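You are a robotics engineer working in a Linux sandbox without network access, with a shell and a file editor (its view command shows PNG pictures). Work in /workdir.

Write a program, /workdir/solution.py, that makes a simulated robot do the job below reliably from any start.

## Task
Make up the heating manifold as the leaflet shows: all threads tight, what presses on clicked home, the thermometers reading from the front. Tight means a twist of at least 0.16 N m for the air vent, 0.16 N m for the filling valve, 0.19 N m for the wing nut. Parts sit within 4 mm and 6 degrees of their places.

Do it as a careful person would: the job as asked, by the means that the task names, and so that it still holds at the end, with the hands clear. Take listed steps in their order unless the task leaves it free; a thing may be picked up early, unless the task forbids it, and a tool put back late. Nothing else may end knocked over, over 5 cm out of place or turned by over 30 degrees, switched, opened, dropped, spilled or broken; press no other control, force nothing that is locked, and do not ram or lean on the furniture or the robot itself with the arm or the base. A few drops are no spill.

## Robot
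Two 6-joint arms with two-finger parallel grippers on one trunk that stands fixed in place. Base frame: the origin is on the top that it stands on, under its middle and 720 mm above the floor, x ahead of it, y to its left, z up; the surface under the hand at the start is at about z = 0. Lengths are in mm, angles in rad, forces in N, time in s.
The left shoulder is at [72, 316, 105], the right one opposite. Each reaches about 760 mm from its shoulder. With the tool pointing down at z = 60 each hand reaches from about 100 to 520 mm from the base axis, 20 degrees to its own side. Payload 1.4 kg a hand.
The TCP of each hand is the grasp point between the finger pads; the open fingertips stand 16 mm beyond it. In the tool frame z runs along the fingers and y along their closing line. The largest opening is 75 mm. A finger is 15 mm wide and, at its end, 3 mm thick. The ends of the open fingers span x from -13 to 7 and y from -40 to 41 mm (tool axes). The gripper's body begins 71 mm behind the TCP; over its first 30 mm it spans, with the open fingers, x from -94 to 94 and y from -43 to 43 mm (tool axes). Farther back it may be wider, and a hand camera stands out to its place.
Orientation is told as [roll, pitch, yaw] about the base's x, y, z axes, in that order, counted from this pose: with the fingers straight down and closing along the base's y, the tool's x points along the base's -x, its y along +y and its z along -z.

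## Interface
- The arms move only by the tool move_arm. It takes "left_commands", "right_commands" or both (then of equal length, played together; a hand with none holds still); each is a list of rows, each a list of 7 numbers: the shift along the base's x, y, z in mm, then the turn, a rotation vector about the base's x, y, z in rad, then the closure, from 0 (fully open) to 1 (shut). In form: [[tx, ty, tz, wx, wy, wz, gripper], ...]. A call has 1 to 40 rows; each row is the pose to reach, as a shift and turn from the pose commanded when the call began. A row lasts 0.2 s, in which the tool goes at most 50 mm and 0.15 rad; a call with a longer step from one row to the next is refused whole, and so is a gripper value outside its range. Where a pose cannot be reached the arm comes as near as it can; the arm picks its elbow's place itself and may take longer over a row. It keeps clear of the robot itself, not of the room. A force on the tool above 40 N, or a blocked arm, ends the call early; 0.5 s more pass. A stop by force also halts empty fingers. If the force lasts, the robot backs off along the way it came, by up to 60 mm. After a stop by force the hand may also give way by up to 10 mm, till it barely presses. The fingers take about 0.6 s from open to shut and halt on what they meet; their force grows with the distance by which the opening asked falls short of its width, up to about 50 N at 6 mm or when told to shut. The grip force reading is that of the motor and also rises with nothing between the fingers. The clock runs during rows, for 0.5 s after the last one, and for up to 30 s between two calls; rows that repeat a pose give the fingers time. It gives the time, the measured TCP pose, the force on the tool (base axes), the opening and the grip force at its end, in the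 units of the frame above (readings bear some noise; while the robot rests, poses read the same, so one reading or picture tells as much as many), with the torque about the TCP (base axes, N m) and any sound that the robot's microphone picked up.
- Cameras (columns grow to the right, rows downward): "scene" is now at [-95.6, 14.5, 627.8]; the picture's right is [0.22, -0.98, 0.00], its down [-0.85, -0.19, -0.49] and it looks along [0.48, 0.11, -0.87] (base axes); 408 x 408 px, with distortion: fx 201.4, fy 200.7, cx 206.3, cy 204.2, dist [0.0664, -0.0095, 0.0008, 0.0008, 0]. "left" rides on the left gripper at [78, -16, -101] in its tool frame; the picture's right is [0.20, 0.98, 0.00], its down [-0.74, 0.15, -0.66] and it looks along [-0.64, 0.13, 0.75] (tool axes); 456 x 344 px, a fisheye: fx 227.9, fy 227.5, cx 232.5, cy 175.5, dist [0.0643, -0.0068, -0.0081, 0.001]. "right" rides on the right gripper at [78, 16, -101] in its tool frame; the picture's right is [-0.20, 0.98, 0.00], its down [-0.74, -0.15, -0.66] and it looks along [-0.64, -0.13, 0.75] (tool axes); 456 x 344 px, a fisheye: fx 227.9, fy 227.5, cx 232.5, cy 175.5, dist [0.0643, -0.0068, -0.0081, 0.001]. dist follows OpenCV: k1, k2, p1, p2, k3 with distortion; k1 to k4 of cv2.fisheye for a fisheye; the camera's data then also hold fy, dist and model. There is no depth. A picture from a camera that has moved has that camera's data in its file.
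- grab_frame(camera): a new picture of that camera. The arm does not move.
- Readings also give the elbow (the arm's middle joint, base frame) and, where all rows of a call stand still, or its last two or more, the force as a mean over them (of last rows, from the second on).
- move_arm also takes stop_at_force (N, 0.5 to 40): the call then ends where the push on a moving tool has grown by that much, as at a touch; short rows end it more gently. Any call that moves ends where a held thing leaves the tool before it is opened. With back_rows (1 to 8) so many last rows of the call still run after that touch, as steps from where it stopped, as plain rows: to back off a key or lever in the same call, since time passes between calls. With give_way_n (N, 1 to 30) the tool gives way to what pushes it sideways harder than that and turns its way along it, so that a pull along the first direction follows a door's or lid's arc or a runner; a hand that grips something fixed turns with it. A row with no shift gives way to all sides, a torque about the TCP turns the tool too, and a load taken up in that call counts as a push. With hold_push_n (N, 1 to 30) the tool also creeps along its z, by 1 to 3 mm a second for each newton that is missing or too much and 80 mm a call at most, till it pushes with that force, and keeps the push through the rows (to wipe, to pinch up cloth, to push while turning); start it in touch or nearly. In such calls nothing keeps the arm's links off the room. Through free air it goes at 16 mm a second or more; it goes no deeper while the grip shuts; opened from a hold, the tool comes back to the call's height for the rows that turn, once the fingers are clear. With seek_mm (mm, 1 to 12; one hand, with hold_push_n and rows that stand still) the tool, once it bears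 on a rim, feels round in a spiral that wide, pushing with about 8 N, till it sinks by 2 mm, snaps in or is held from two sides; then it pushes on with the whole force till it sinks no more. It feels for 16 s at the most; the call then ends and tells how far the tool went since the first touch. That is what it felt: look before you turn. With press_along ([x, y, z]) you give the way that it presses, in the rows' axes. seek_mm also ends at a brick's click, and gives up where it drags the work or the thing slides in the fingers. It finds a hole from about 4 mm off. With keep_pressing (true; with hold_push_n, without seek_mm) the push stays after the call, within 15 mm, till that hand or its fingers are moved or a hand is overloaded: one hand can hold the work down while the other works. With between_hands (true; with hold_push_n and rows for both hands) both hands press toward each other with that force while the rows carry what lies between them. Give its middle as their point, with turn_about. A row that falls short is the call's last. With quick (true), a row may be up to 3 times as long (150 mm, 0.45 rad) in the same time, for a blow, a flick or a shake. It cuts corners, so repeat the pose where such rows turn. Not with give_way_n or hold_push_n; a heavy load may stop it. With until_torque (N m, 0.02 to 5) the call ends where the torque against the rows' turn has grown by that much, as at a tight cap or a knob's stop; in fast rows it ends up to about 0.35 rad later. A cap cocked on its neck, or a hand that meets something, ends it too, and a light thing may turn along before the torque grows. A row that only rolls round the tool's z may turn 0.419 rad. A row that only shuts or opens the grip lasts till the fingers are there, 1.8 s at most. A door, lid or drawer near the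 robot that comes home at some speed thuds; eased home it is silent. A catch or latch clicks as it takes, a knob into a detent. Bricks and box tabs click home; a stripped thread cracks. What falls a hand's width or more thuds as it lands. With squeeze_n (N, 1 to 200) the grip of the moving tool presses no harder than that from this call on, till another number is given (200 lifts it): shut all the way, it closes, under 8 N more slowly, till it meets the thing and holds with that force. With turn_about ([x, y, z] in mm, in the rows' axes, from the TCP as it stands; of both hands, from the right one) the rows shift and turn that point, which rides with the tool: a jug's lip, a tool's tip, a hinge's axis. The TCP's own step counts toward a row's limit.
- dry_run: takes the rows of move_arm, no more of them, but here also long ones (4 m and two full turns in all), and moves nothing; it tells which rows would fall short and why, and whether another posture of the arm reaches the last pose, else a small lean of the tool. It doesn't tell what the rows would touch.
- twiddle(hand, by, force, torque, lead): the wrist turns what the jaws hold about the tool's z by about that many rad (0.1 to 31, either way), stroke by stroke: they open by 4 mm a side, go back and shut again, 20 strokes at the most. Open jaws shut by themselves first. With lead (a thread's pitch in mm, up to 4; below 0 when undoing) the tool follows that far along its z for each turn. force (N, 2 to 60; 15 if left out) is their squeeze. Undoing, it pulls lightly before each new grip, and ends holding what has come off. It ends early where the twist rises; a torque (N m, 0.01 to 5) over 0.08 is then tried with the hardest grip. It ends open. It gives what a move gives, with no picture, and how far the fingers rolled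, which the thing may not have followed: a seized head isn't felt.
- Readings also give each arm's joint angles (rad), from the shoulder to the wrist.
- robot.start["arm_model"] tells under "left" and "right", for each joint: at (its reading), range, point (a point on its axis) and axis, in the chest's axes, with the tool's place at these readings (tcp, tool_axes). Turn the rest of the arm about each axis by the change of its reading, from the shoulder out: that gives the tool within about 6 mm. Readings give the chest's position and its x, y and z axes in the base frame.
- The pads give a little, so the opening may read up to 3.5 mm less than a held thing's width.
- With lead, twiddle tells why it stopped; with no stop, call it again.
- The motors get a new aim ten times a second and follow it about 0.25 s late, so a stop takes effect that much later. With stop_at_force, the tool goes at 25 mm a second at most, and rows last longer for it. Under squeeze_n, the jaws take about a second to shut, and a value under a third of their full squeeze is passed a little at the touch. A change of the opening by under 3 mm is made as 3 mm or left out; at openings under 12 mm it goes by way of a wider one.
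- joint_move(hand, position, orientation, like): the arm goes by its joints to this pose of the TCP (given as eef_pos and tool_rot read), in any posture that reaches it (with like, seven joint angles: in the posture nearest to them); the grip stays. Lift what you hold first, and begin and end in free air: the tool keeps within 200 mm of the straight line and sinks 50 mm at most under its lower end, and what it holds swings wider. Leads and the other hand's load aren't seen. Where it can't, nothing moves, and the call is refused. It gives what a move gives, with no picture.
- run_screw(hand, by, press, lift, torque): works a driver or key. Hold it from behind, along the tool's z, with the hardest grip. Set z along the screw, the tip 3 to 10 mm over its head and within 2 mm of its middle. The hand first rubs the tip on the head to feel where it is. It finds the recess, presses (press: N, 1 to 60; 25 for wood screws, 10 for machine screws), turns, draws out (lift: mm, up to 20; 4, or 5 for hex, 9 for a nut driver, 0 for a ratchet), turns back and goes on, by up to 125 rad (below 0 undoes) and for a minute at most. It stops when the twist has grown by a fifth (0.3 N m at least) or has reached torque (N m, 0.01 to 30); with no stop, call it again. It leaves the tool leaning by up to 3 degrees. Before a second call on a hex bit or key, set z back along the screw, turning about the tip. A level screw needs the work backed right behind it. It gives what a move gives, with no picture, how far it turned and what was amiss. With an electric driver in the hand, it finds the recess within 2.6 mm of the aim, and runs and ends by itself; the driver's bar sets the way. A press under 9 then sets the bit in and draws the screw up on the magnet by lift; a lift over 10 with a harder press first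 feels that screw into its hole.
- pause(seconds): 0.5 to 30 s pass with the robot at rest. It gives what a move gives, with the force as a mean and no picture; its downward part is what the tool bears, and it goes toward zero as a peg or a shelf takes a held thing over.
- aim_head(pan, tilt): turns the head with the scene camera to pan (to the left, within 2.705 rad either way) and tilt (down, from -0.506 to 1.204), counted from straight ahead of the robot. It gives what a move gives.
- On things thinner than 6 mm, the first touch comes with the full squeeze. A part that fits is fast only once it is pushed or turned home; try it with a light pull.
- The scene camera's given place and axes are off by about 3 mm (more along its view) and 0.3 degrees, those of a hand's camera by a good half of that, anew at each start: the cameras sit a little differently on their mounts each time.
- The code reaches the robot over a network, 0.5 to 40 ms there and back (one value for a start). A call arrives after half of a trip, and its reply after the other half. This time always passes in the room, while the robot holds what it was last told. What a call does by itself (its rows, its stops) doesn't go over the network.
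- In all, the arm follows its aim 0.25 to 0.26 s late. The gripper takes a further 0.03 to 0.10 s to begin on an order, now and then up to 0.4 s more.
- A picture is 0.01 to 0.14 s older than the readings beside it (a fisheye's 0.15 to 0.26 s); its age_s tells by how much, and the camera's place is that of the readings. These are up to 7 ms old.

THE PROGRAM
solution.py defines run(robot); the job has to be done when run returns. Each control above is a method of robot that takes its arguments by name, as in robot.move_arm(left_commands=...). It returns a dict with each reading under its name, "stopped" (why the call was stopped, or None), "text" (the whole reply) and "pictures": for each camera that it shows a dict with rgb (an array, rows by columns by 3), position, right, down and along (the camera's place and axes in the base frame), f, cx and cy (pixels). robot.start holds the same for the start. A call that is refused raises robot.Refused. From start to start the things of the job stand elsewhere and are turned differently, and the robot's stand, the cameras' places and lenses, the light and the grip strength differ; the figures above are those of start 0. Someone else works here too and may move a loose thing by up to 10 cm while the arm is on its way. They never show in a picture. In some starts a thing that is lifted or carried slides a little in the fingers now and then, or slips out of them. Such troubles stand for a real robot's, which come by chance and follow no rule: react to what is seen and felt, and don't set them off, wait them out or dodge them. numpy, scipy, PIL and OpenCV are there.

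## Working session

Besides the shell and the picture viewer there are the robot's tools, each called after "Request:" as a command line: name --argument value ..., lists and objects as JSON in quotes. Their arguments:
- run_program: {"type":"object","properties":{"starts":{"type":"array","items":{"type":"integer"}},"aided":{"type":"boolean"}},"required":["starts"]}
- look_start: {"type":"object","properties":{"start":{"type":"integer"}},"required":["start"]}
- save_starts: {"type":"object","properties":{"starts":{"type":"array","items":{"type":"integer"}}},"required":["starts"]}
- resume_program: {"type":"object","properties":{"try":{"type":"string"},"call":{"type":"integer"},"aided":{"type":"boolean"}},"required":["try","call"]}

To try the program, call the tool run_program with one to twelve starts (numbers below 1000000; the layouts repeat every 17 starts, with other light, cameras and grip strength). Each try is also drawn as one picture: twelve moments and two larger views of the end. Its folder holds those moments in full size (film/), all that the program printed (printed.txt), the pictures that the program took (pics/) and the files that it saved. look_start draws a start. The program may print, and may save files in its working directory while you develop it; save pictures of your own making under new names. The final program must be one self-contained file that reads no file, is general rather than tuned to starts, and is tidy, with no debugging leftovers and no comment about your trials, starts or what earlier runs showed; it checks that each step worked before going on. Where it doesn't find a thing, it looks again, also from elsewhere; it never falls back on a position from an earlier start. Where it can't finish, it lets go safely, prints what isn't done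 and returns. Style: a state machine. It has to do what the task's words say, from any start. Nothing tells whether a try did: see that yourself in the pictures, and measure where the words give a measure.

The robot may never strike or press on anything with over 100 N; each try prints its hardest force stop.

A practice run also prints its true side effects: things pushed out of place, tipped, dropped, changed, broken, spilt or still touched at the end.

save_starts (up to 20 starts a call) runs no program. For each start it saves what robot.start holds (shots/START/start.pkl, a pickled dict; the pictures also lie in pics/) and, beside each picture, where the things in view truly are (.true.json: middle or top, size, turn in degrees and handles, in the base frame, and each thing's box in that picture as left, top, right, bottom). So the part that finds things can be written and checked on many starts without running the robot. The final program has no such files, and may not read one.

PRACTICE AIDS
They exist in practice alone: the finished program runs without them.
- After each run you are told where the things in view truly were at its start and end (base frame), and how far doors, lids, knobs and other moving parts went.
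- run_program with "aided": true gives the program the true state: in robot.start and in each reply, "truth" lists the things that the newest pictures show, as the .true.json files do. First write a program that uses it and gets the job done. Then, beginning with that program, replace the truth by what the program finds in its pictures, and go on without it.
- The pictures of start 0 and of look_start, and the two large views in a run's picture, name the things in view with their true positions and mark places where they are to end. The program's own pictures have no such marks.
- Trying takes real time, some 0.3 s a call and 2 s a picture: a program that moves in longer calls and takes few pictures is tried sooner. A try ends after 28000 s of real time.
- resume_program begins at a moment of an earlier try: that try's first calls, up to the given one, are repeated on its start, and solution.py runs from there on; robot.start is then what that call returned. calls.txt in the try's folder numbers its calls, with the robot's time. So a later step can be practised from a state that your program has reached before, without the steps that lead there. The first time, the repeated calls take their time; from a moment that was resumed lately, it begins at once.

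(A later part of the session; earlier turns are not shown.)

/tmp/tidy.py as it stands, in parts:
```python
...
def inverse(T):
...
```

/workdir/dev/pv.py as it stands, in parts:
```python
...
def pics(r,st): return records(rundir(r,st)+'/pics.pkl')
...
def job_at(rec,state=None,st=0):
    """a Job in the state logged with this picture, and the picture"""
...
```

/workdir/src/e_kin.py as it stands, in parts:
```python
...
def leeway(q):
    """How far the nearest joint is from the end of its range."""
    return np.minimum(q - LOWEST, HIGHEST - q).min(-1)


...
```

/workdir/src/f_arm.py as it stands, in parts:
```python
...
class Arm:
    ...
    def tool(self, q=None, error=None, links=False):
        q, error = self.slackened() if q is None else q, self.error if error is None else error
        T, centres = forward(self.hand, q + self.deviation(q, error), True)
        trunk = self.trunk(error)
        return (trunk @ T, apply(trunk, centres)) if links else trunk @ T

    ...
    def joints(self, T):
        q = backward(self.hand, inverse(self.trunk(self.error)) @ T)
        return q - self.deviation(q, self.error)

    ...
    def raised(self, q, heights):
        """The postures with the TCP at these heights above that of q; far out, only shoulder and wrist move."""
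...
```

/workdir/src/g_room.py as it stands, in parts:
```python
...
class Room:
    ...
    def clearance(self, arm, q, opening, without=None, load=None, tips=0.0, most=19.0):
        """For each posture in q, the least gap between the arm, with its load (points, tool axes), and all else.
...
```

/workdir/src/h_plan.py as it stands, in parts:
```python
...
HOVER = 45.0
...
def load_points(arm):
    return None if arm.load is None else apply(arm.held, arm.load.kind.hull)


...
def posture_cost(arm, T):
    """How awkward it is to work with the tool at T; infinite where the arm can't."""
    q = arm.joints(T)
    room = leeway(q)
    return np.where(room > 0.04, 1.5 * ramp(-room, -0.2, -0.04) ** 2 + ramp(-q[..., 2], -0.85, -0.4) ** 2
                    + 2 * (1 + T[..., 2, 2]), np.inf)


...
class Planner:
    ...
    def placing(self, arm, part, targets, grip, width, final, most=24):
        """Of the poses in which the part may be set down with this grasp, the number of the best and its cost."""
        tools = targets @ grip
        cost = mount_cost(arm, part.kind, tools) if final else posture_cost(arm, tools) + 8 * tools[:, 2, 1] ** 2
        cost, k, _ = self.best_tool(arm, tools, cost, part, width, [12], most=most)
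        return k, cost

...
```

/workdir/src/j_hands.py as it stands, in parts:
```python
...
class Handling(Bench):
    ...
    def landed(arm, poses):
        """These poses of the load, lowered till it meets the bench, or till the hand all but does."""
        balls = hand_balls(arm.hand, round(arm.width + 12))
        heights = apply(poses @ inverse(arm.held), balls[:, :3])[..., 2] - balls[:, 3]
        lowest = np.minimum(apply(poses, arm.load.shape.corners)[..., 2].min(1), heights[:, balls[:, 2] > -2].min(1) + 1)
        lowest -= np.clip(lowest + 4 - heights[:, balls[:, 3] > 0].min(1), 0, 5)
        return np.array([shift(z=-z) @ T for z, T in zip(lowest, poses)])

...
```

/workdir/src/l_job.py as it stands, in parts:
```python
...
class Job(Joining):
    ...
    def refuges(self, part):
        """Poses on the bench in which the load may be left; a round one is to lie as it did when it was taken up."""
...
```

```bash
cd /workdir; cat src/c_parts.py
```

```text
# ------------------------------------------------------------------------------ the parts and the hand
# A part's frame has its origin in the middle of its underside and z up, as it sits in the finished manifold.
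# The manifold's frame lies on the table between the two bars, with x away from the robot.

PLATE_TOP, RAIL_TOP, STUD_TOP = 4.0, 21.0, 81.0
BAR_X, STUD_Y, END_Y, UNIT_X = 55.0, 120.0, 160.0, 114.3
STUD_TIPS = np.array([(0, y, STUD_TOP) for y in (-STUD_Y, STUD_Y)])
CIRCUITS = (75.0, 25.0, -25.0, -75.0)
BAR_TOP, BLOCK_TOP, DIAL_TOP = 39.0, 42.0, 26.1
CLAMP_UNDER, CLAMP_TOP = 11.0, 17.0
BAR_Z = RAIL_TOP - 2.0
CLAMP_Z = BAR_Z + BAR_TOP - CLAMP_UNDER


def plate_solids():
    top = PLATE_TOP
    solids = [box(-90, 145, -150, 150, 0, top, GREY), box(30, 80, -100, 100, top, top + 0.1, RED),
              box(-80, -30, -100, 100, top, top + 0.1, BLUE)]
    for y in (-STUD_Y, STUD_Y):
        solids += [box(-84, 84, y - 10, y + 10, top, RAIL_TOP, DARK), barrel(4, RAIL_TOP, STUD_TOP, STEEL, y=y)]
        solids += [box(x - 3.5, x + 3.5, y - 10, y + 10, RAIL_TOP, 37.8, DARK) for x in (-78.4, -31.7, 31.7, 78.4)]
    for s in (-1, 1):
        solids += [box(UNIT_X + 22.8 * s, UNIT_X + 25.5 * s, -58.5, 58.5, top, 10.3, DARK),
                   box(UNIT_X - 22.8, UNIT_X + 22.8, 55.8 * s, 58.5 * s, top, 10.3, DARK)]
    return solids


def bar_solids(colour, spigot):
    solids = [prism(chamfered(18, 18, 5) + (0, 21), 1, -133, 133, STEEL)]
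    for s in (-1, 1):
        solids += [prism(chamfered(21, 21, 4.8) + (0, 21), 1, 133 * s, 181.7 * s, colour),
                   barrel(5.1, BLOCK_TOP, 51.7, BRASS, y=END_Y * s)]
    for y in CIRCUITS:
        solids += [barrel(spigot, BAR_TOP, 47.3, BRASS, y=y)]
        solids += moved([barrel(12.3, 18, 26, BRASS, sides=6), barrel(10.2, 26, 37.4, BRASS)],
                        shift(0, y, 21) @ spin(EY, -pi / 2))
    return solids + moved([barrel(14, 181.7, 200, BRASS, sides=6)], shift(z=21) @ spin(EX, -pi / 2))


def unit_solids():
    wall, top = (np.insert(chamfered(22 - e, 55 - e, 2), 2, z, 1) for e, z in ((0, 31.6), (1.1, 32.7)))
    return [prism(wall[:, :2], 2, 0, 31.6, WHITE), Solid(wall, top, WHITE), box(-8, 8, -40, 40, 32.7, 33, DARK)]


def clamp_solids():
    return [box(-78, 78, -10, 10, CLAMP_TOP - 0.4, CLAMP_TOP, GREY), barrel(5, CLAMP_TOP, CLAMP_TOP + 0.05, HOLE),
            box(-77.9, 77.9, -9.9, 9.9, CLAMP_UNDER, CLAMP_TOP - 0.4, ANY)] + [
            box(x - 1, x + 1, -9.9, 9.9, 0, CLAMP_UNDER, ANY) for x in (-76.9, 76.9)]


def open_clamp_solids():
    """The clamp as it shows when it doesn't stand on its legs."""
    return [box(-77, 77, -10, 10, CLAMP_UNDER, CLAMP_TOP, GREY), barrel(4.8, CLAMP_UNDER - 0.05, CLAMP_TOP + 0.05, HOLE)] + [
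            box(x - 1, x + 1, -10, 10, 0, CLAMP_UNDER, GREY) for x in (-76, 76)]


def nut_solids():
    wing = np.array([(7, 1.9), (16.2, 5.9), (21.9, 14.6), (20.5, 22.4), (14.2, 21.9), (7, 11)])
    return ([barrel(9, 0, 11.8, CHROME), barrel(4.35, -0.05, 11.85, CHROME)]
            + [prism(wing * (s, 1), 0, -1.9, 1.9, CHROME) for s in (-1, 1)])


def turned(colour, *profile):
    """A round body whose outline runs through these pairs of radius and height."""
    return [barrel(r0, z0, z1, colour, top=r1) for (r0, z0), (r1, z1) in zip(profile, profile[1:])]


def thermometer_solids(colour):
    return ([barrel(10, 0, 10.8, ANY)] + turned(colour, (20, 10.8), (20, 24.4), (18.5, 25.9))
            + [barrel(17.3, 25.9, DIAL_TOP, WHITE)])


def open_thermometer_solids(colour, sheen):
    """The thermometer as it shows when it doesn't stand on its socket, whose shiny side then has the colour sheen."""
    socket = [barrel(6.3, -0.05, 0, HOLE), barrel(12.4, 0, 1.2, STEEL), barrel(12.2, 1.2, 10.8, sheen)]
    return socket + thermometer_solids(colour)[1:]


METER = ([barrel(13.2, 0, 7, RED)] + turned(RED, (13.8, 7), (13.8, 16.4), (12, 18.3))
         + [barrel(7.8, 18.3, 53.7, ANY), barrel(8.3, 53.7, 55.9, RED)])
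ACTUATOR = ([barrel(17.8, 0, 9.7, GREY)] + turned(WHITE, (17.2, 9.7), (20, 12.4), (20, 42.8), (16.7, 46.1))
            + [barrel(10.5, 46.1, 49, BLUE)])
VALVE = [barrel(13.7, 0, 21.4, BRASS, sides=6), barrel(14.9, 23.6, 42.2, BLUE)]
VENT = ([barrel(13, 0, 12.4, BRASS, sides=6)] + turned(BRASS, (13.3, 12.4), (16.5, 15.6), (16.5, 47.1), (14.8, 48.8))
        + [barrel(4.7, 48.8, 57, DARK)])
LEAFLET = Shape(moved([box(0, 303, -211, 211, -3, 0, WHITE)], spin(EY, -pi / 3)), 6)


def grasp(point, azimuth, tilt, depth, roll=0.0):
    """The tool pose that has this point of a part between the pads, depth behind the fingertips."""
    return (shift(*point) @ spin(EZ, azimuth) @ pose(R=TOOL_DOWN) @ spin(EY, tilt) @ spin(EX, roll)
            @ shift(depth / 4 - 2, 0, depth - FINGERTIP))


class Kind:
    """One sort of part: its shape, how it can lie, where it can be held, and how it is joined.

    keys are points with a telling colour, patches its red and blue pieces. holds are (point, azimuth of the closing
    line, width, depth); the azimuth is None where the part is round. turns is the number of ways round that it may sit.
    heights are how far over its seat it rests on the rim, and how far at most once it has entered. leans are the tilts
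    of its axis in which it can lie, the steady one first, and topple is the tilt, in steps of GRASP_STEP, from which it
    just rights itself when it is stood up. margin is the least gap between the fingers and what stands out beside a
    hold, and beyond how much too far from the camera the held part is apt to be seen. askew lists the turns about the
    upright and the rolls with which a long part can still be taken. forms are this kind and its fallen ones.
    """

    def __init__(self, name, count, solids, keys, holds, joint, turns, heights, leans=(), topple=0.0, weight=0.6,
                 margin=0.0, beyond=0.0, askew=((0,), (-0.45, -0.3, -0.15, 0.15, 0.3, 0.45))):
        self.name, self.count, self.keys, self.joint, (self.entry, self.lodged) = name, count, keys, joint, heights
        self.shape, self.weight, self.beyond = Shape(solids, 1.5 if leans else 2.5), weight, beyond
        self.size, self.proper, self.forms = self.shape.high - self.shape.low, self, [self]
        self.middle = np.array([0, 0, self.size[2] / 2])
        self.skin = self.shape.skin(260)
        self.patches = [self.shape.skin(80, list(run)) for colour, run in
                        itertools.groupby(range(len(solids)), lambda k: solids[k].colour) if colour in (RED, BLUE)]
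        self.round = holds[0][1] is None
        self.turns = np.array([spin(EZ, 2 * pi * k / turns) for k in range(turns)])
        self.alike, self.dial = self.round and turns > 1, self.round and turns == 1
        self.mix_ups = [np.eye(4)] if self.round or turns == 2 else [np.eye(4), spin(EZ, pi)] if turns == 1 else self.turns[:12:2]
        self.rests = [np.eye(4)] + [self.turned_over(spin(EY, lean)) for lean in leans]
        self.leaning_costs = 4 * (np.arange(math.ceil(topple) + 1) / max(topple, 1)) ** 1.5
        self.hull = spread_out(np.vstack([self.shape.corners[::3], self.skin[0]]), 150, 7)
        self._list_grasps(holds, margin, *askew)

    def turned_over(self, turn):
        """The pose in which it touches the bench when it is turned about its middle."""
        T = turn @ shift(*-self.middle)
        return shift(z=-apply(T, self.shape.corners)[:, 2].min()) @ T

    def _list_grasps(self, holds, margin, skews, rolls):
        """Tool poses in the part's frame. Those that differ only by a turn of a round part share a family.

        A loose grasp takes a lying part from any side, or a long one askew; it is only good for fetching a far part.
        first is the first grasp of each family, steeper the family that is one step nearer to the part's axis.
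        """
        def clear(G, width):
            return self.shape.distance(apply(G, hand_balls('right', width + 5 + 2 * margin)[:, :3])).min() > margin

        lies = len(self.rests) > 1
        rows, steps, around, skin = [], 18 if lies else 8, np.arange(24) * pi / 12, self.shape.skin(2000)[0]
        for (point, azimuth, width, depth), k in itertools.product(holds, range(-steps, steps + 1)):
            family = len(rows)
            for a in around if azimuth is None else (azimuth, azimuth + pi):
                G = grasp(point, a, k * GRASP_STEP, depth)
                if self.round or clear(G, width):
                    rows.append((G, width, family if self.alike else len(rows), False))
        point, azimuth, _, depth = holds[0]
        if lies:
            point, depth, azimuths, rolls = apply(self.rests[-1], self.middle), 6, around, (0, -0.15, 0.15)
        else:
            azimuths = () if self.round else np.add.outer((azimuth, azimuth + pi), skews).ravel()
        for a, tilt, roll in itertools.product(azimuths, 0.855 * np.sin(np.linspace(-1.4, 1.4, 15)), rolls):
            G = inverse(self.rests[-1]) @ grasp(point, a, tilt, depth, roll)
            p = apply(inverse(G), skin)
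            width = 2 * math.ceil(np.abs(p[(np.abs(p[:, 0]) < (30 if lies else 7)) & (p[:, 2] < FINGERTIP + 2), 1]).max() - 0.3)
            lift = max(0.0, 1 - apply(self.rests[-1] @ G, hand_balls('right', width + 16)[:8, :3])[:, 2].min())
            if width < OPEN - 14 and lift < 4 and (lies or clear(G, width)):
                rows.append((inverse(self.rests[-1]) @ shift(z=lift) @ self.rests[-1] @ G, width, len(rows), True))
        self.grasps, self.widths, family, self.loose = (np.array(column) for column in zip(*rows))
        _, self.first, self.family = np.unique(family, return_index=True, return_inverse=True)
        self.steeper = np.arange(len(self.first))
        if lies:
            firm = np.nonzero(~self.loose[self.first])[0]
            axes = self.grasps[self.first[firm], :3, :3]
            tilted = axes @ np.array([rotation(EY * -np.sign(round(R[2, 0], 6)) * GRASP_STEP) for R in axes])
            self.steeper[firm] = firm[np.linalg.norm(tilted[:, None] - axes, axis=(2, 3)).argmin(1)]

    def levelled(self, T):
        """The same pose, but for a turn about the part's own axis that can't be seen."""
        if abs(T[2, 2]) > 0.7 or not (self.round or T[2, 0] > 0):
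            return T
        return T @ spin(EZ, math.atan2(-T[2, 1], -T[2, 0]) if self.round else pi)


class Fallen(Kind):
    """A part of the proper kind that has fallen over by this turn, so that it can't be fitted. z is up as it lies.

    It is set right by tipping it about a level axis, in one or more goes. The first of the angles is that in which it
    then comes to rest, the outcome; it may be let go at any of them. tips are its poses then, as seen from the outcome.
    """

    def __init__(self, proper, how, solids, turn, keys, holds, turns, axis, angles):
        corners = Shape(moved(solids, turn)).corners
        T = shift(*-(corners.min(0) + corners.max(0) * (1, 1, 0)) * (0.5, 0.5, 1)) @ turn
        super().__init__(f'{proper.name} {how}', proper.count, moved(solids, T), keys, holds, 'lay', turns, (0, 0),
                         weight=proper.weight)
        self.proper, self.forms = proper, proper.forms
        self.forms.append(self)
        self.outcome, self.tips = self.turned_over(spin(axis, angles[0])), []
        for angle in angles:
            T = self.turned_over(spin(axis, angle))
            pivot = self.shape.corners[np.argmin(apply(T, self.shape.corners)[:, 2])]
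            self.tips.append(inverse(self.outcome) @ shift(*apply(self.outcome - T, pivot)[:2]) @ T)


SIDE = {'right': 1, 'left': -1}
OPEN = 75.0
FINGERTIP, GRASP_STEP = 15.0, pi / 24
FINGER = ((14.2, -3.2, 7.1, -0.3, 2.7), (7.5, -11.8, 6.7, 0.0, 4.0), (-11.1, -28.6, 6.7, 0.9, 6.3),
          (-44.2, -56.1, 7.2, 2.4, 17.8), (-68.0, -85.0, 10.0, 3.0, 23.0))
TOOL_DOWN = np.diag([-1.0, 1.0, -1.0])
CAMERA = np.array([86.0, 17.0, -110.0])


def finger_rings(opening, s):
    """Cross-sections of a finger; FINGER lists height, back, front, inner face and thickness of each."""
    return np.array([[(back, s * (opening / 2 + inner + t * thick), z), (front, s * (opening / 2 + inner + u * thick), z)][k]
                     for z, back, front, inner, thick in FINGER
                     for k, t, u in ((0, 0, 0), (1, 0, 0), (1, 0, 1), (0, 0.8, 0))]).reshape(-1, 4, 3)


@functools.lru_cache(None)
def hand_shape(opening):
    solids = [box(-94, 16, -46, 46, -95, -68, HAND, edges=False), barrel(30, -170, -95, HAND, x=-44, edges=False)]
    for s in (-1, 1):
        rings = finger_rings(opening, s)
        solids += [Solid(rings[k], rings[k + 1], HAND, edges=k < 3) for k in range(len(rings) - 1)]
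    return Shape(solids)


@functools.lru_cache(None)
def hand_balls(hand, opening):
    """Balls (x, y, z, radius in the tool's frame) that stand for the hand in tests of clearance."""
    balls = []
    for s in (-1, 1):
        rings = finger_rings(opening, s)
        for level in (0, 1, 1.4, 1.8, 2.2, 2.6, 3, 3.5, 4):
            k = min(int(level), 3)
            a, b, c, d = rings[k] + (level - k) * (rings[k + 1] - rings[k])
            across = np.linspace(0, 1, 2 if level < 1 else 3 if level < 2 else 4)[:, None]
            balls += [(*p, 0) for p in [*(a + across * (b - a)), *(d + across * (c - d))] + [(a + d) / 2] * (level > 2)]
    balls += [(x, y, -81, r) for x, r in ((-91, 18), (-42, 12), (-2, 12)) for y in (r - 44, 0, 44 - r)]
    balls += [(-44, 0, z, 32) for z in (-115, -150)]
    lens = CAMERA * (1, SIDE[hand], 1)
    balls += [(*lens, 19)] + [(*(lens + t * ((-14, 0, -125) - lens)), 9) for t in (0.35, 0.65)]
    return np.array(balls)


def bar_kind(name, colour, spigot):
    return Kind(name, 1, bar_solids(colour, spigot), [((0, y, 21), colour) for y in (-157, 157)],
                [((0, 0, 27.5), pi / 2, 36, 8)], 'lay', 1, (18, 4.8), weight=6.8, margin=3.5)


def thermometer_kind(name, colour):
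    return Kind(name, 1, thermometer_solids(colour), [((0, 0, 26), WHITE)], [((0, 0, 19), None, 40, 8)],
                'press', 1, (10.8, 9.2))


KINDS = {kind.name: kind for kind in (
    bar_kind('red bar', RED, 7.5), bar_kind('blue bar', BLUE, 11.7),
    Kind('control unit', 1, unit_solids(), [((0, 0, 33), DARK)], [((0, 0, 22), pi / 2, 44, 10)],
         'press', 2, (6.3, 4.7), weight=2.2),
    Kind('clamp', 2, clamp_solids(), [((0, 0, 17), GREY)], [((0, 0, 15), 0, 20, 8)], 'lay', 2, (23.4, 6),
         askew=((-0.75, -0.5, -0.25, 0.25, 0.5, 0.75), (-0.1, 0, 0.1))),
    Kind('actuator', 4, ACTUATOR, [((0, 0, 27), WHITE)], [((0, 0, 28), None, 40, 9)], 'press', 24, (10, 5.8), [1.58], 3),
    thermometer_kind('red thermometer', RED), thermometer_kind('blue thermometer', BLUE),
    Kind('air vent', 1, VENT, [((0, 0, 30), BRASS)], [((0, 0, 31), None, 33, 9)],
         'screw', 24, (9.7, 4.3), [1.58], 1.5, beyond=1.1),
    Kind('filling valve', 1, VALVE, [((0, 0, 33), BLUE)], [((0, 0, 32), None, 30, 8)],
         'screw', 24, (9.9, 4.3), [pi / 2], 2, beyond=1.6),
    Kind('flow meter', 4, METER, [((0, 0, 9), RED)], [((0, 0, 12.5), None, 28, 7)],
         'press', 24, (9.3, 4.7), [1.71], 2, beyond=0.8),
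    Kind('wing nut', 2, nut_solids(), [((0, 0, 8), CHROME)], [((0, 0, 16.8), 0, 44, 5), ((0, 0, 8.5), pi / 2, 18, 5)],
         'screw', 24, (17.6, 12), [2.0, pi / 2], 4))}


def add_fallen_forms():
    """Lists the ways in which a dropped part may come to lie, other than those in which it is found at first."""
    over, on_side, on_edge = spin(EY, pi), spin(EX, pi / 2), spin(EY, pi / 2)
    clamp, solids = KINDS['clamp'], open_clamp_solids()
    Fallen(clamp, 'on its back', solids, over, [((0, 0, 6), GREY)], [((x, 0, 5), 0, 20, 4) for x in (-60, 60)],
           2, EY, (pi, 2.3, 2.15, 2.0, 1.9))
    Fallen(clamp, 'on its side', solids, on_side, [((0, -5.5, 20), GREY)], [((0, -5.5, 15), 0, 6, 7)],
           1, EX, (pi / 2, 0.6))
    control, solids = KINDS['control unit'], unit_solids()
    for how, turn, height, width, turns in (('on its back', over, 33, 44, 2), ('on its side', on_edge, 44, 33, 1)):
        holds = [((0, y, height - 12), pi / 2, width, 10) for y in (-35, 35)]
        Fallen(control, how, solids, turn, [((0, 0, height), WHITE)], holds, turns, EX, (pi / 2, 1.45))
    Fallen(control, 'on end', solids, on_side, [((0, 0, 110), WHITE)], [((0, 0, 90), pi / 2, 44, 10)],
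           1, EX, (-pi / 2, -1.2, -0.8))
    for name, colour in (('red thermometer', RED), ('blue thermometer', BLUE)):
        gauge, solids = KINDS[name], open_thermometer_solids(colour, STEEL)
        Fallen(gauge, 'on its face', open_thermometer_solids(colour, colour), over,
               [((x, 0, 15), colour) for x in (-16, 16)], [((0, 0, 10), None, 40, 6)], 24, EY, (pi / 2, 1.43, 1.3))
        Fallen(gauge, 'on edge', solids, on_edge, [((5, 0, 40), colour)], [((5, 0, 21), 0, 40, 8)],
               1, EY, (-pi / 2, -1.43, -1.3))
        Fallen(gauge, 'leaning', solids, spin(EY, 1.01), [((-8, 0, 37.6), colour)], [((3, 0, 21), 0, 40, 8)],
               1, EY, (-1.01, -0.8))
    Fallen(KINDS['actuator'], 'upside down', ACTUATOR[:-1] + [barrel(10.5, 46.1, 49, ANY)], over,
           [((0, 0, 22), WHITE)], [((0, 0, 24), None, 40, 9)], 24, EY, (pi / 2, 1.3, 1.05))
    Fallen(KINDS['filling valve'], 'upside down', VALVE, over, [((0, 0, 33), BRASS)], [((0, 0, 13), None, 30, 7)],
           24, EY, (pi / 2, 1.3, 1.05))


add_fallen_forms()
```

```bash
cd /workdir; cat dev/pv.py dev/t101.py; cat dev/logger.py; ls runs/022_start73
```

```text
"""helpers to read a run's logged pictures"""
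from tk import *
ASKED=[];FORMS={f.name:f for k in KINDS.values() for f in k.forms}
def records(f):
    f=open(f,'rb');out=[]
    while True:
        try: out.append(pickle.load(f))
        except Exception: return out
def rundir(r,st): return f'/workdir/v/f{st}' if r=='f' else f'/workdir/runs/{int(r):03d}_start{st}'
def pics(r,st): return records(rundir(r,st)+'/pics.pkl')
def calls(r,st): return records(rundir(r,st)+'/calls.pkl')
def picture(rec):
    d=dict(rec['data']);d['rgb']=cv2.imdecode(d['rgb'],1)[...,::-1];p=Picture(d);p.pose=rec['pose'];p.hand=[(hand_shape(round(rec['width'])),inverse(rec['mount']))];return p
PLATE=Shape(plate_solids(),4)
def bodies_of(state,parts=True):
    B=[Body(PLATE,state['plate']),Body(LEAFLET,state['leaflet'])]
    for n,T,m,place,held in state['parts'] if parts else []:
        if not held: b=Body(FORMS[n].shape,T,FORMS[n],m);b.place=place;B.append(b)
    return B
def shown(rec,state=None,s=1,crop=None):
    p=picture(rec);items=in_camera(p,bodies_of(state or rec['state']))
    if rec['load']: items=[(FORMS[rec['load']].shape,inverse(rec['mount'])@rec['held'])]+items
    return overlay(p,items,s,crop,others=p.hand,allv=True)
def job_at(rec,state=None,st=0):
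    """a Job in the state logged with this picture, and the picture"""
    L=state or rec['state'];s0=pickle.load(open(f'/workdir/shots/{st%17}/start.pkl','rb'));b=Job(type('R',(),dict(start=s0,Refused=KeyError)));room=b.room
    room.plate=Body(b.plate,L['plate']);room.leaflet=Body(LEAFLET,L['leaflet']);room.parts=[]
    for a,e in zip(b.arms,L['arms']): a.error,a.mount,a.sense,a.q=e;a.would_pass=lambda p:True;a.would_reach=lambda q,o:ASKED.append(q) is None
    arm=next(a for a in b.arms if a.hand==rec['hand']);arm.width=rec['width']
    for n,T,m,pl,h in L['parts']:
        p=Body(FORMS[n].shape,T,FORMS[n],m);room.parts.append(p);b.calibrated=b.surveyed=True
        if pl: p.place=next(x for x in b.places if x.label==pl);p.place.part=p;p.place.done=pl!=L['place']
        if h: arm.load,arm.held=p,rec['held']
    b.place=next((x for x in b.places if x.label==L['place']),None)
    pic=picture(rec);pic.arm=arm;pic.q=rec['q'];return b,arm,pic
def from_checkpoint(r,st,n):
    import io,zlib
    class U(pickle.Unpickler):
        def find_class(s,m,n): return globals()[n] if n in globals() and m!='builtins' and not m.startswith('numpy') else super().find_class(m,n)
        def persistent_load(s,i):
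            t,v=i
            return globals()[v] if t=='g' else FORMS[v] if t=='k' else FORMS[v].shape if t=='s' else None
    b,n=U(io.BytesIO(zlib.decompress(open(rundir(r,st)+'/ck_%04d.bin'%n,'rb').read()))).load();b.planner=Planner(b.room)
    b.surveyed=True
    for p in b.room.parts: p.upset=getattr(p,'upset',False)
    for a in b.arms: a.would_pass=lambda p:True;a.would_reach=lambda q,o:ASKED.append(q) is None
    return b
from pv import *
import sys
r,st,n,label=int(sys.argv[1]),int(sys.argv[2]),int(sys.argv[3]),sys.argv[4]
b=from_checkpoint(r,st,n)
place=next(p for p in b.places if p.label==label)
cw=Planner.cheapest_way;last={}
def spy(kind,poses,visits,tolls,mounts,least):
    t,s=cw(kind,poses,visits,tolls,mounts,least);last.update(t=t,s=s,poses=poses,visits=visits,tolls=tolls,mounts=mounts);last['n']=last.get('n',0)+1
    if last['n']%100==0: print(last['n'],round(float(t),2),[(int(a),int(p),int(f)) for a,p,f in s],len(poses))
    return t,s
Planner.cheapest_way=staticmethod(spy)
print([ (p.kind.name,p.middle.round(),round(p.merit,2)) for p in b.room.loose()])
for part in b.room.loose(place.kind):
    t0=time.time();last.clear();m=b.planner.plan(part,place.pose(b.room.plate))
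    print(part.kind.name,part.middle.round(),'yaw %.2f lean %.2f'%(heading(part.pose[:3,0]),angle_between(part.pose[:3,2],EZ)),'cost',m and round(m.cost,2),'iters',last['n'],'%.0fs'%(time.time()-t0), last['t'])
    if m:
        for a,p,f in last['s']:
            T=last['poses'][p] if p>=0 else place.pose(b.room.plate);G=part.kind.grasps[part.kind.first[f]]
            print('   ',b.arms[a].hand,p,T[:3,3].round(),'yaw %.2f lean %.2f'%(heading(T[:3,0]),angle_between(T[:3,2],EZ)),'fam',f,'w',part.kind.widths[part.kind.first[f]],'L'*int(part.kind.loose[part.kind.first[f]]),'tilt %.2f'%angle_between((T@G)[:3,2],-EZ),'c %.2f'%(last['visits'][a,p,f] if p>=0 else last['mounts'][a,f]),'toll %.2f'%last['tolls'][p] if p>0 else '')


# ---- development logging
import pickle, time, io, base64, zlib, traceback
np.set_printoptions(precision=3, suppress=True, linewidth=200)
_LOG = open('log.txt', 'w'); _PICS = []; _T0 = time.time(); _ROB = {}
FORMS = {f.name: f for k in KINDS.values() for f in k.forms}
def _fmt(x):
    if isinstance(x, (list, tuple)) and len(x) and all(isinstance(v, (int, float)) for v in x): x = np.array(x, float)
    if isinstance(x, np.ndarray) and x.ndim == 1:
        if len(x) == 6 and np.abs(x[:3]).max() > 0.2: return '[%.1f %.1f %.1f|%.3f %.3f %.3f]' % tuple(x)
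        return '[' + ' '.join('%.3g' % round(v, 3) for v in x) + ']'
    return '%.3g' % round(x, 3) if isinstance(x, float) else str(x)
def log(*a):
    _LOG.write('%4.0f %3d ' % (_ROB.get('t', 0), _ROB.get('n', 0)) + ' '.join(map(_fmt, a)) + '\n'); _LOG.flush()
class Spy:
    def __init__(s, r): s._r = r; s.start = r.start; s.Refused = r.Refused; s.f = open('calls.pkl', 'wb')
    def __getattr__(s, k):
        def call(**kw):
            o = getattr(s._r, k)(**kw); _ROB['n'] = _ROB.get('n', 0) + 1; _ROB['t'] = o.get('t', _ROB.get('t', 0))
            if k == 'grab_frame': _ROB['pic'] = o['pictures'][kw['camera']]
            else:
                pickle.dump((_ROB['n'], k, kw, {a: b for a, b in o.items() if a != 'pictures'}), s.f); s.f.flush()
                odd = [l for l in o['text'].split('\n') if l and not l.startswith(('t:', 'left_', 'right_', 'chest', 'head pan', 'left joints allow', 'right joints allow', 'every row', 'stops so far'))]
                if odd and not (k == 'dry_run' and len(list(kw.values())[0]) == 1): log('    !', k, ' / '.join(odd)[:400])
            return o
        return call
_look = Arm.look; _PF = open('pics.pkl', 'wb')
def look(self):
    p = _look(self); d = dict(_ROB['pic']); d['rgb'] = cv2.imencode('.jpg', d['rgb'][..., ::-1], [cv2.IMWRITE_JPEG_QUALITY, 97, cv2.IMWRITE_JPEG_SAMPLING_FACTOR, cv2.IMWRITE_JPEG_SAMPLING_FACTOR_444])[1]
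    pickle.dump(dict(n=_ROB['n'], data=d, pose=p.pose, mount=self.mount, width=self.width, hand=self.hand, q=self.slackened(), held=self.held, load=self.load and self.load.kind.name, state=_ROB['dump']() if 'dump' in _ROB else None), _PF); _PF.flush()
    return p
Arm.look = look
def dump(b):
    r = b.room
    return dict(plate=r.plate and r.plate.pose, leaflet=r.leaflet and r.leaflet.pose, parts=[(p.kind.name, p.pose, p.merit, p.place and p.place.label, any(p is a.load for a in b.arms)) for p in r.parts],
                arms=[(a.error, a.mount, a.sense, a.q) for a in b.arms], place=b.place and b.place.label)
def checkpoint(b):
    class P(pickle.Pickler):
        def persistent_id(s, o):
            if isinstance(o, type) and globals().get(o.__name__) is o: return ('g', o.__name__)
            if isinstance(o, Kind): return ('k', o.name)
            if isinstance(o, Spy): return ('r', 0)
            if isinstance(o, Planner): return ('p', 0)
            if isinstance(o, Shape):
                if o is LEAFLET: return ('g', 'LEAFLET')
                for k in FORMS.values():
                    if k.shape is o: return ('s', k.name)
            if isinstance(o, np.ndarray) and o.ndim == 3 and o.size > 1e5: return ('z', o.shape)
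    f = io.BytesIO(); P(f).dump((b, _ROB['n'])); open('ck_%04d.bin' % _ROB['n'], 'wb').write(zlib.compress(f.getvalue())); log('checkpoint', _ROB['n'])
def restore(robot, blob):
    class U(pickle.Unpickler):
        def persistent_load(s, i):
            t, v = i
            return globals()[v] if t == 'g' else FORMS[v] if t == 'k' else FORMS[v].shape if t == 's' else robot if t == 'r' else np.broadcast_to(np.float32(0), v) if t == 'z' else None
    b, _ROB['n'] = U(io.BytesIO(zlib.decompress(base64.b64decode(blob)))).load(); b.planner = Planner(b.room); _ROB['dump'] = lambda: dump(b)
    return b
CK = None
MOST_TIME = 7000
def SKIP(b): return ()
_choose, _survey = Job.choose, Job.survey
def survey(b):
    s = _survey(b); pickle.dump(dump(b), open('state.pkl', 'wb'))
    log('SURVEYED', ' '.join('%s(%d,%d)%.2f' % (p.kind.name.split()[-1][:5], *p.middle[:2], p.merit) for p in b.room.parts))
    skip = SKIP(b); log('SKIP', skip); b.ck = -1
    for p in b.places:
        if any(w in p.label for w in skip): p.tries = 1000
    return s
def choose(b):
    n = sum(p.done for p in b.places)
    if n != getattr(b, 'ck', -1): b.ck = n; b.built = None, None; checkpoint(b)
    return _choose(b)
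Job.choose, Job.survey = choose, survey
def run(robot):
    b = restore(Spy(robot), CK) if CK else Job(Spy(robot)); _ROB['dump'] = lambda: dump(b); state = b.choose if CK else None
    for _ in range(6):
        try: b.run(state); break
        except Exception:
            log('EXCEPTION', traceback.format_exc()); b.trouble = None; b.in_a_row += 2; state = b.recover
            if b.place: b.place.tries += 7
    log('END', [p.label for p in b.places if not p.done and p.tries < 1000], 'setbacks', b.setbacks, 'cpu', time.process_time(), 'rss', __import__('resource').getrusage(0).ru_maxrss // 1024)
calls.pkl
calls.txt
ck_0213.bin
film
film.png
log.txt
pics
pics.pkl
printed.txt
solution.py
state.pkl
```

```bash
cd /workdir/dev; cat > t140.py <<'EOF'
from pv import *
P=pics(22,73);rec=P[-1]
print(rec['n'],rec['load'],rec['hand'],rec['width'])
b,arm,pic=job_at(rec,st=73)
part=arm.load;arm.firm=False
print('tool',arm.tool().round(2));print('held',arm.held.round(2))
print('part',(arm.tool()@arm.held).round(2))
stops=b.refuges(part);print(len(stops))
stops=b.landed(arm,stops)
tools=stops@inverse(arm.held)
cost=posture_cost(arm,tools)+8*tools[:,2,1]**2
print(np.isfinite(cost).sum(),np.sort(cost)[:20])
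for k in np.argsort(cost)[:8]:
    T=tools[k];q=arm.raised(arm.joints(T),(0,15,30,HOVER))
    print(k,stops[k][:3,3].round(1),cost[k].round(2),b.room.clearance(arm,q,arm.width+12,part,tips=6.0).round(1),leeway(q).round(2))
print(b.planner.placing(arm,part,stops,inverse(arm.held),arm.width,False,60))
print('start clearance',b.room.clearance(arm,arm.q[None],arm.width,load=load_points(arm)))
EOF
python3 t140.py; cat ../src/g_room.py | sed -n 1,200p
```

```text
223 control unit left 43.5
tool [[ -0.18   0.87   0.45 594.82]
 [  0.87   0.35  -0.33 461.36]
 [ -0.45   0.34  -0.83  75.19]
 [  0.     0.     0.     1.  ]]
held [[ 0.    0.87 -0.49  9.95]
 [ 1.   -0.    0.    0.  ]
 [-0.   -0.49 -0.87 25.19]
 [ 0.    0.    0.    1.  ]]
part [[  0.87  -0.38  -0.31 604.48]
 [  0.35   0.93  -0.14 461.68]
 [  0.34   0.01   0.94  49.89]
 [  0.     0.     0.     1.  ]]
34
0 [inf inf inf inf inf inf inf inf inf inf inf inf inf inf inf inf inf inf inf inf]
0 [ 355. -225.    0.] inf [10. 19. 19. 19.] [-0.06 -0.06 -0.06 -0.06]
1 [ 480. -175.    0.] inf [-1.  -2.7  5.3 10.3] [-0.06 -0.06 -0.06 -0.06]
2 [ 380. -225.    0.] inf [ 9.8 19.  19.  19. ] [-0.06 -0.06 -0.06 -0.06]
3 [ 255. -300.    0.] inf [-0.7  3.6 18.6 19. ] [-0.06 -0.06 -0.06 -0.06]
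4 [ 255. -300.    0.] inf [ 0.3  6.4 12.4 16.1] [-0.06 -0.06 -0.06 -0.06]
5 [ 380. -200.    0.] inf [ 2.9 10.1 19.  19. ] [-0.06 -0.06 -0.06 -0.06]
6 [ 480. -175.    0.] inf [-0.4 -1.6 10.4 19. ] [-0.06 -0.06 -0.06 -0.06]
7 [ 380. -200.    0.] inf [-3.3  3.1 11.3 14.2] [-0.06 -0.06 -0.06 -0.06]
(None, inf)
start clearance [19.]


# ------------------------------------------------------------------------- what is known of the bench

HEAD_POST = np.array([(0.0, 0.0, 0.0), (-96.0, 14.0, 628.0)])
PARKED = np.array([-1.0, -0.15, 1.25, 1.1, pi / 2, 0.0])


class Body:
    """A thing on the bench. A part has a kind, and a place once it sits on the manifold.

    picture and fit tell how it was first seen, failures lists the hands and tool poses that didn't get hold of it,
    stays are the poses in which it has been set down, and surprises counts how often it lay otherwise than thought.
    upset says that it was lost and found again, so that it may have fallen over.
    """

    def __init__(self, shape, T, kind=None, merit=0.0):
        self.shape, self.pose, self.kind, self.merit = shape, T, kind, merit
        self.place = self.picture = self.fit = None
        self.views, self.failures, self.stays, self.surprises, self.upset = [], [], [], 0, False

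    @property
    def middle(self):
        return apply(self.pose, self.kind.middle)

    @property
    def rest(self):
        return min(self.kind.rests, key=lambda rest: abs(math.acos(rest[2, 2]) - angle_between(self.pose[:3, 2], EZ)))

    def overlaps(self, other):
        points = apply(inverse(self.pose) @ other.pose, other.kind.skin[0])
        return (self.shape.distance(points, 5.0) < 3).mean() > 0.22 or length(self.middle - other.middle) < 18

    def settled(self, eye, floor=0.0):
        """Its pose, levelled and slid along the line of sight from eye till it rests at the height floor."""
        axis = 0 if self.rest is self.kind.rests[0] else 2
        rest, ray = shift(z=floor) @ self.rest, self.middle - eye
        middle = apply(rest, self.kind.middle)
        yaw = heading(self.pose[:3, axis]) - heading(rest[:3, axis])
        return shift(*(eye + ray * (middle[2] - eye[2]) / ray[2])) @ spin(EZ, yaw) @ shift(*-middle) @ rest


class Place:
    """Where a part of this kind goes, in this step of the leaflet: on the plate, or on the bar that has the place base.

    turn is the way round that the part is put, seen its seat as last seen, in the frame of an arm's readings, and
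    sight the level direction in which the camera then looked at it. turned is how far the part has been screwed on.
    """

    def __init__(self, step, name, base, x, y, z, label=None):
        self.step, self.kind, self.base, self.local, self.label = step, KINDS[name], base, shift(x, y, z), label or name
        self.part, self.turn, self.seen, self.sight = None, np.eye(4), None, EX
        self.fast, self.done, self.tries, self.turned = False, False, 0, 0.0

    @property
    def threaded(self):
        return self.part is not None and self.turned > 2

    def pose(self, plate):
        if self.base is None:
            return plate.pose @ self.local
        return (self.base.part.pose if self.base.done else self.base.pose(plate)) @ self.local


def leaflet_places():
    """The places of all parts, in the leaflet's order."""
    red, blue = Place(3, 'red bar', None, BAR_X, 0, BAR_Z), Place(3, 'blue bar', None, -BAR_X, 0, BAR_Z)
    places = [Place(2, 'control unit', None, UNIT_X, 0, PLATE_TOP), red, blue]
    for step, name, z in ((4, 'clamp', CLAMP_Z), (5, 'wing nut', CLAMP_Z + CLAMP_TOP)):
        places += [Place(step, name, None, 0, -side * STUD_Y, z, f'{hand} {name}') for hand, side in SIDE.items()]
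    for step, name, bar in ((6, 'flow meter', red), (7, 'actuator', blue)):
        places += [Place(step, name, bar, 0, y, BAR_TOP, f'{name} {k + 1}') for k, y in enumerate(CIRCUITS)]
    ends = ((8, 'red thermometer', red, 1), (8, 'blue thermometer', blue, 1), (9, 'filling valve', blue, -1), (9, 'air vent', red, -1))
    return places + [Place(step, name, bar, 0, side * END_Y, BLOCK_TOP) for step, name, bar, side in ends]


def in_camera(picture, bodies):
    return [(body.shape, inverse(picture.pose) @ body.pose) for body in bodies]


def segment_distance(p, a, b):
    t = np.clip(((p - a) * (b - a)).sum(-1) / ((b - a) ** 2).sum(-1), 0, 1)
    return np.linalg.norm(p - a - t[..., None] * (b - a), axis=-1)


class Sweep:
    """A picture made ready for searching: a grid of rays, and which of them none of the bodies accounts for.

    Without bodies it only serves to measure.
    """

    def __init__(self, picture, bodies):
        self.picture, self.pitch = picture, 3 if picture.fisheye else 1
        self.uv = np.stack(np.meshgrid(*[np.arange(0, n, self.pitch) for n in picture.size]), -1)
        self.open = picture.inside(self.uv)
        if bodies is not None:
            self.rays = picture.rays(self.uv.reshape(-1, 2))
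            self.hide(picture.hand + in_camera(picture, bodies))

    def hide(self, bodies):
        index = np.nonzero(self.open.ravel())[0]
        self.open.ravel()[index[first_hit(bodies, self.rays[index])[1] >= 0]] = False

    def shows(self, uv):
        x, y = (np.clip(np.rint(uv[..., k] / self.pitch).astype(int), 0, self.open.shape[1 - k] - 1) for k in (0, 1))
        return self.open[y, x]

    def spots(self, colour, height, wanted, pitch):
        """Places on the bench where a point at this height would show in this colour."""
        picture = self.picture
        rays = self.rays[(self.open & (picture.suit(self.uv, colour) > 0.45)).ravel()] @ picture.pose[:3, :3].T
        rays = rays[rays[:, 2] < -0.35]
        p = picture.pose[:3, 3] + rays * (height - picture.pose[2, 3]) / rays[:, 2:]
        return np.unique(np.rint(p[wanted(p)] * (1, 1, 0) / pitch), axis=0) * pitch

    def scores(self, skin, T, spots):
        """For a shape at T above each spot: the area that shows in the right colours, and its share of all."""
        picture, (point, normal, colour, area) = self.picture, skin
        point, normal, camera = apply(T, point), normal @ T[:3, :3].T, inverse(picture.pose)
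        facing = unit(picture.pose[:3, 3] - spots) @ normal.T
        centre = apply(camera, spots).astype(np.float32)[:, None]
        uv, rim = (picture.pixels(centre + (p @ camera[:3, :3].T).astype(np.float32)) for p in (point, point + 5 * normal))
        front = np.maximum(facing, 0) * (colour != ANY)
        right = (front * self.shows(uv) * (2 * picture.suit(uv, colour) - 1)).sum(1)
        spill = ((np.abs(facing) < 0.3) * self.shows(rim) * picture.suit(rim, colour)).sum(1)
        return (right - 0.5 * spill) * area, right / (front.sum(1) + 1e-6)

    def guesses(self, skin, rest, key, colour, yaws, wanted, pitch=5.0, count=6, apart=20.0):
        """The likeliest poses of a shape that rests in this way, by colour alone; two headings for each place."""
        key = apply(rest, key)
        spots = self.spots(colour, key[2], wanted, pitch)
        if not len(spots):
            return []
        turns = [spin(EZ, yaw) @ shift(-key[0], -key[1]) @ rest for yaw in yaws]
        if len(spots) > 60 and len(turns) > 1:
            rough = [column[::4] for column in skin[:3]] + [skin[3]]
            best = np.max([self.scores(rough, T, spots)[0] for T in turns], 0)
            spots = spots[np.argsort(-best)[:max(60, 25 * count)]]
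        score, share = np.array([self.scores(skin, T, spots) for T in turns]).transpose(1, 0, 2)
        found = []
        for _ in range(count):
            turn, spot = np.unravel_index(np.argmax(score), score.shape)
            if score[turn, spot] <= 0:
                break
            near = np.linalg.norm(spots - spots[spot], axis=1) < apart
            other = np.where(np.outer(np.abs(wrap(yaws - yaws[turn])) > 1, near), score, -np.inf)
            pairs = [(turn, spot), np.unravel_index(np.argmax(other), score.shape)]
            pairs = pairs[:1 + (other.max() > 0.5 * score[turn, spot])]
            found += [shift(*spots[s]) @ turns[t] for t, s in pairs if share[t, s] > 0.12]
            score[:, near] = -np.inf
        return found

    def parts(self, kind, wanted, bodies, count=6, floor=0.0, pitch=5.0):
        """Parts of this kind that the picture may show, the most convincing first."""
        picture, found = self.picture, []
        others = picture.hand + in_camera(picture, bodies)
        for rest, (key, colour) in itertools.product(kind.rests, kind.keys):
            span = pi if len(kind.turns) == 2 else 2 * pi
            yaws = np.arange(0, span, min(pi / 12, 12 / kind.size.max()))
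            yaws = yaws[:1] if kind.round and rest is kind.rests[0] else yaws
            for T in self.guesses(kind.skin, shift(z=floor) @ rest, key, colour, yaws, wanted, pitch, count):
                part = self.measure(kind, T, others, spans=(7, 4, 2.5, 2) if picture.fisheye else (3, 2, 1.5))
                if part.merit > 0.12:
                    found.append(part)
        return sorted(found, key=lambda part: -part.merit)

    def measure(self, kind, T, others, spans):
        """The part fitted to the picture from the resting pose T on, with a merit from 0 to 1."""
        picture = self.picture
        roll = 0.2 if abs(T[2, 2]) < 0.5 else 0.01
        along = unit(np.cross(np.cross(EZ, T[:3, 2]), EZ)) if roll > 0.1 else EX
        axes = picture.pose[:3, :3].T @ np.array([along, np.cross(EZ, along), EZ]).T
        T = inverse(picture.pose) @ T
        prior = information([12, 12, 2.0, roll, 0.06 if len(kind.rests) > 2 else 0.015, 0.3], axes, T[:3, :3] @ kind.middle)
        fit = fit_edges(picture, kind.shape, T, prior, others, spans=spans)
        T = kind.levelled(picture.pose @ fit.pose)
        spot = T[None, :3, 3] * (1, 1, 0)
        share = self.scores(kind.skin, shift(*-spot[0]) @ T, spot)[1][0]
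        for patch in kind.patches:
            share *= 0.15 + 0.85 * ramp(self.scores(patch, shift(*-spot[0]) @ T, spot)[1][0], -0.7, -0.1)
        if CHROME in kind.shape.colour:
            share *= (ramp(share, 0.1, 0.55) * ramp(fit.bare, 0.2, 0.7) * min(1.0, fit.count / 36)) ** 2
        part = Body(kind.shape, T, kind, fit.support ** 2 * math.sqrt(max(share, 0)) * min(1.0, fit.count / 18))
        part.picture, part.fit = picture, fit
        return part


def colour_share(picture, kind, T, others):
    """How well what shows of a part at T (camera axes) suits its colours, and how much of it shows."""
    point, normal, colour, _ = kind.skin
    p = apply(T, point)
    front, uv = np.maximum(-(unit(p) * (normal @ T[:3, :3].T)).sum(1), 0) * (colour != ANY), picture.pixels(p)
    shown = front * picture.inside(uv) * (first_hit([(kind.shape, T)] + others, unit(p))[0] > np.linalg.norm(p, axis=1) - 1.5)
    return shown @ picture.suit(uv, colour) / (shown.sum() + 1e-6), shown.sum() / front.sum()


def dial_heading(picture, T):
    """The pose of a thermometer, turned so that its x axis points to the top of the dial, and how clear that is."""
    r, a = np.meshgrid(np.arange(2, 16.1, 0.5), np.radians(np.arange(360)), indexing='ij')
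    x, y = r * np.cos(a), r * np.sin(a)
```

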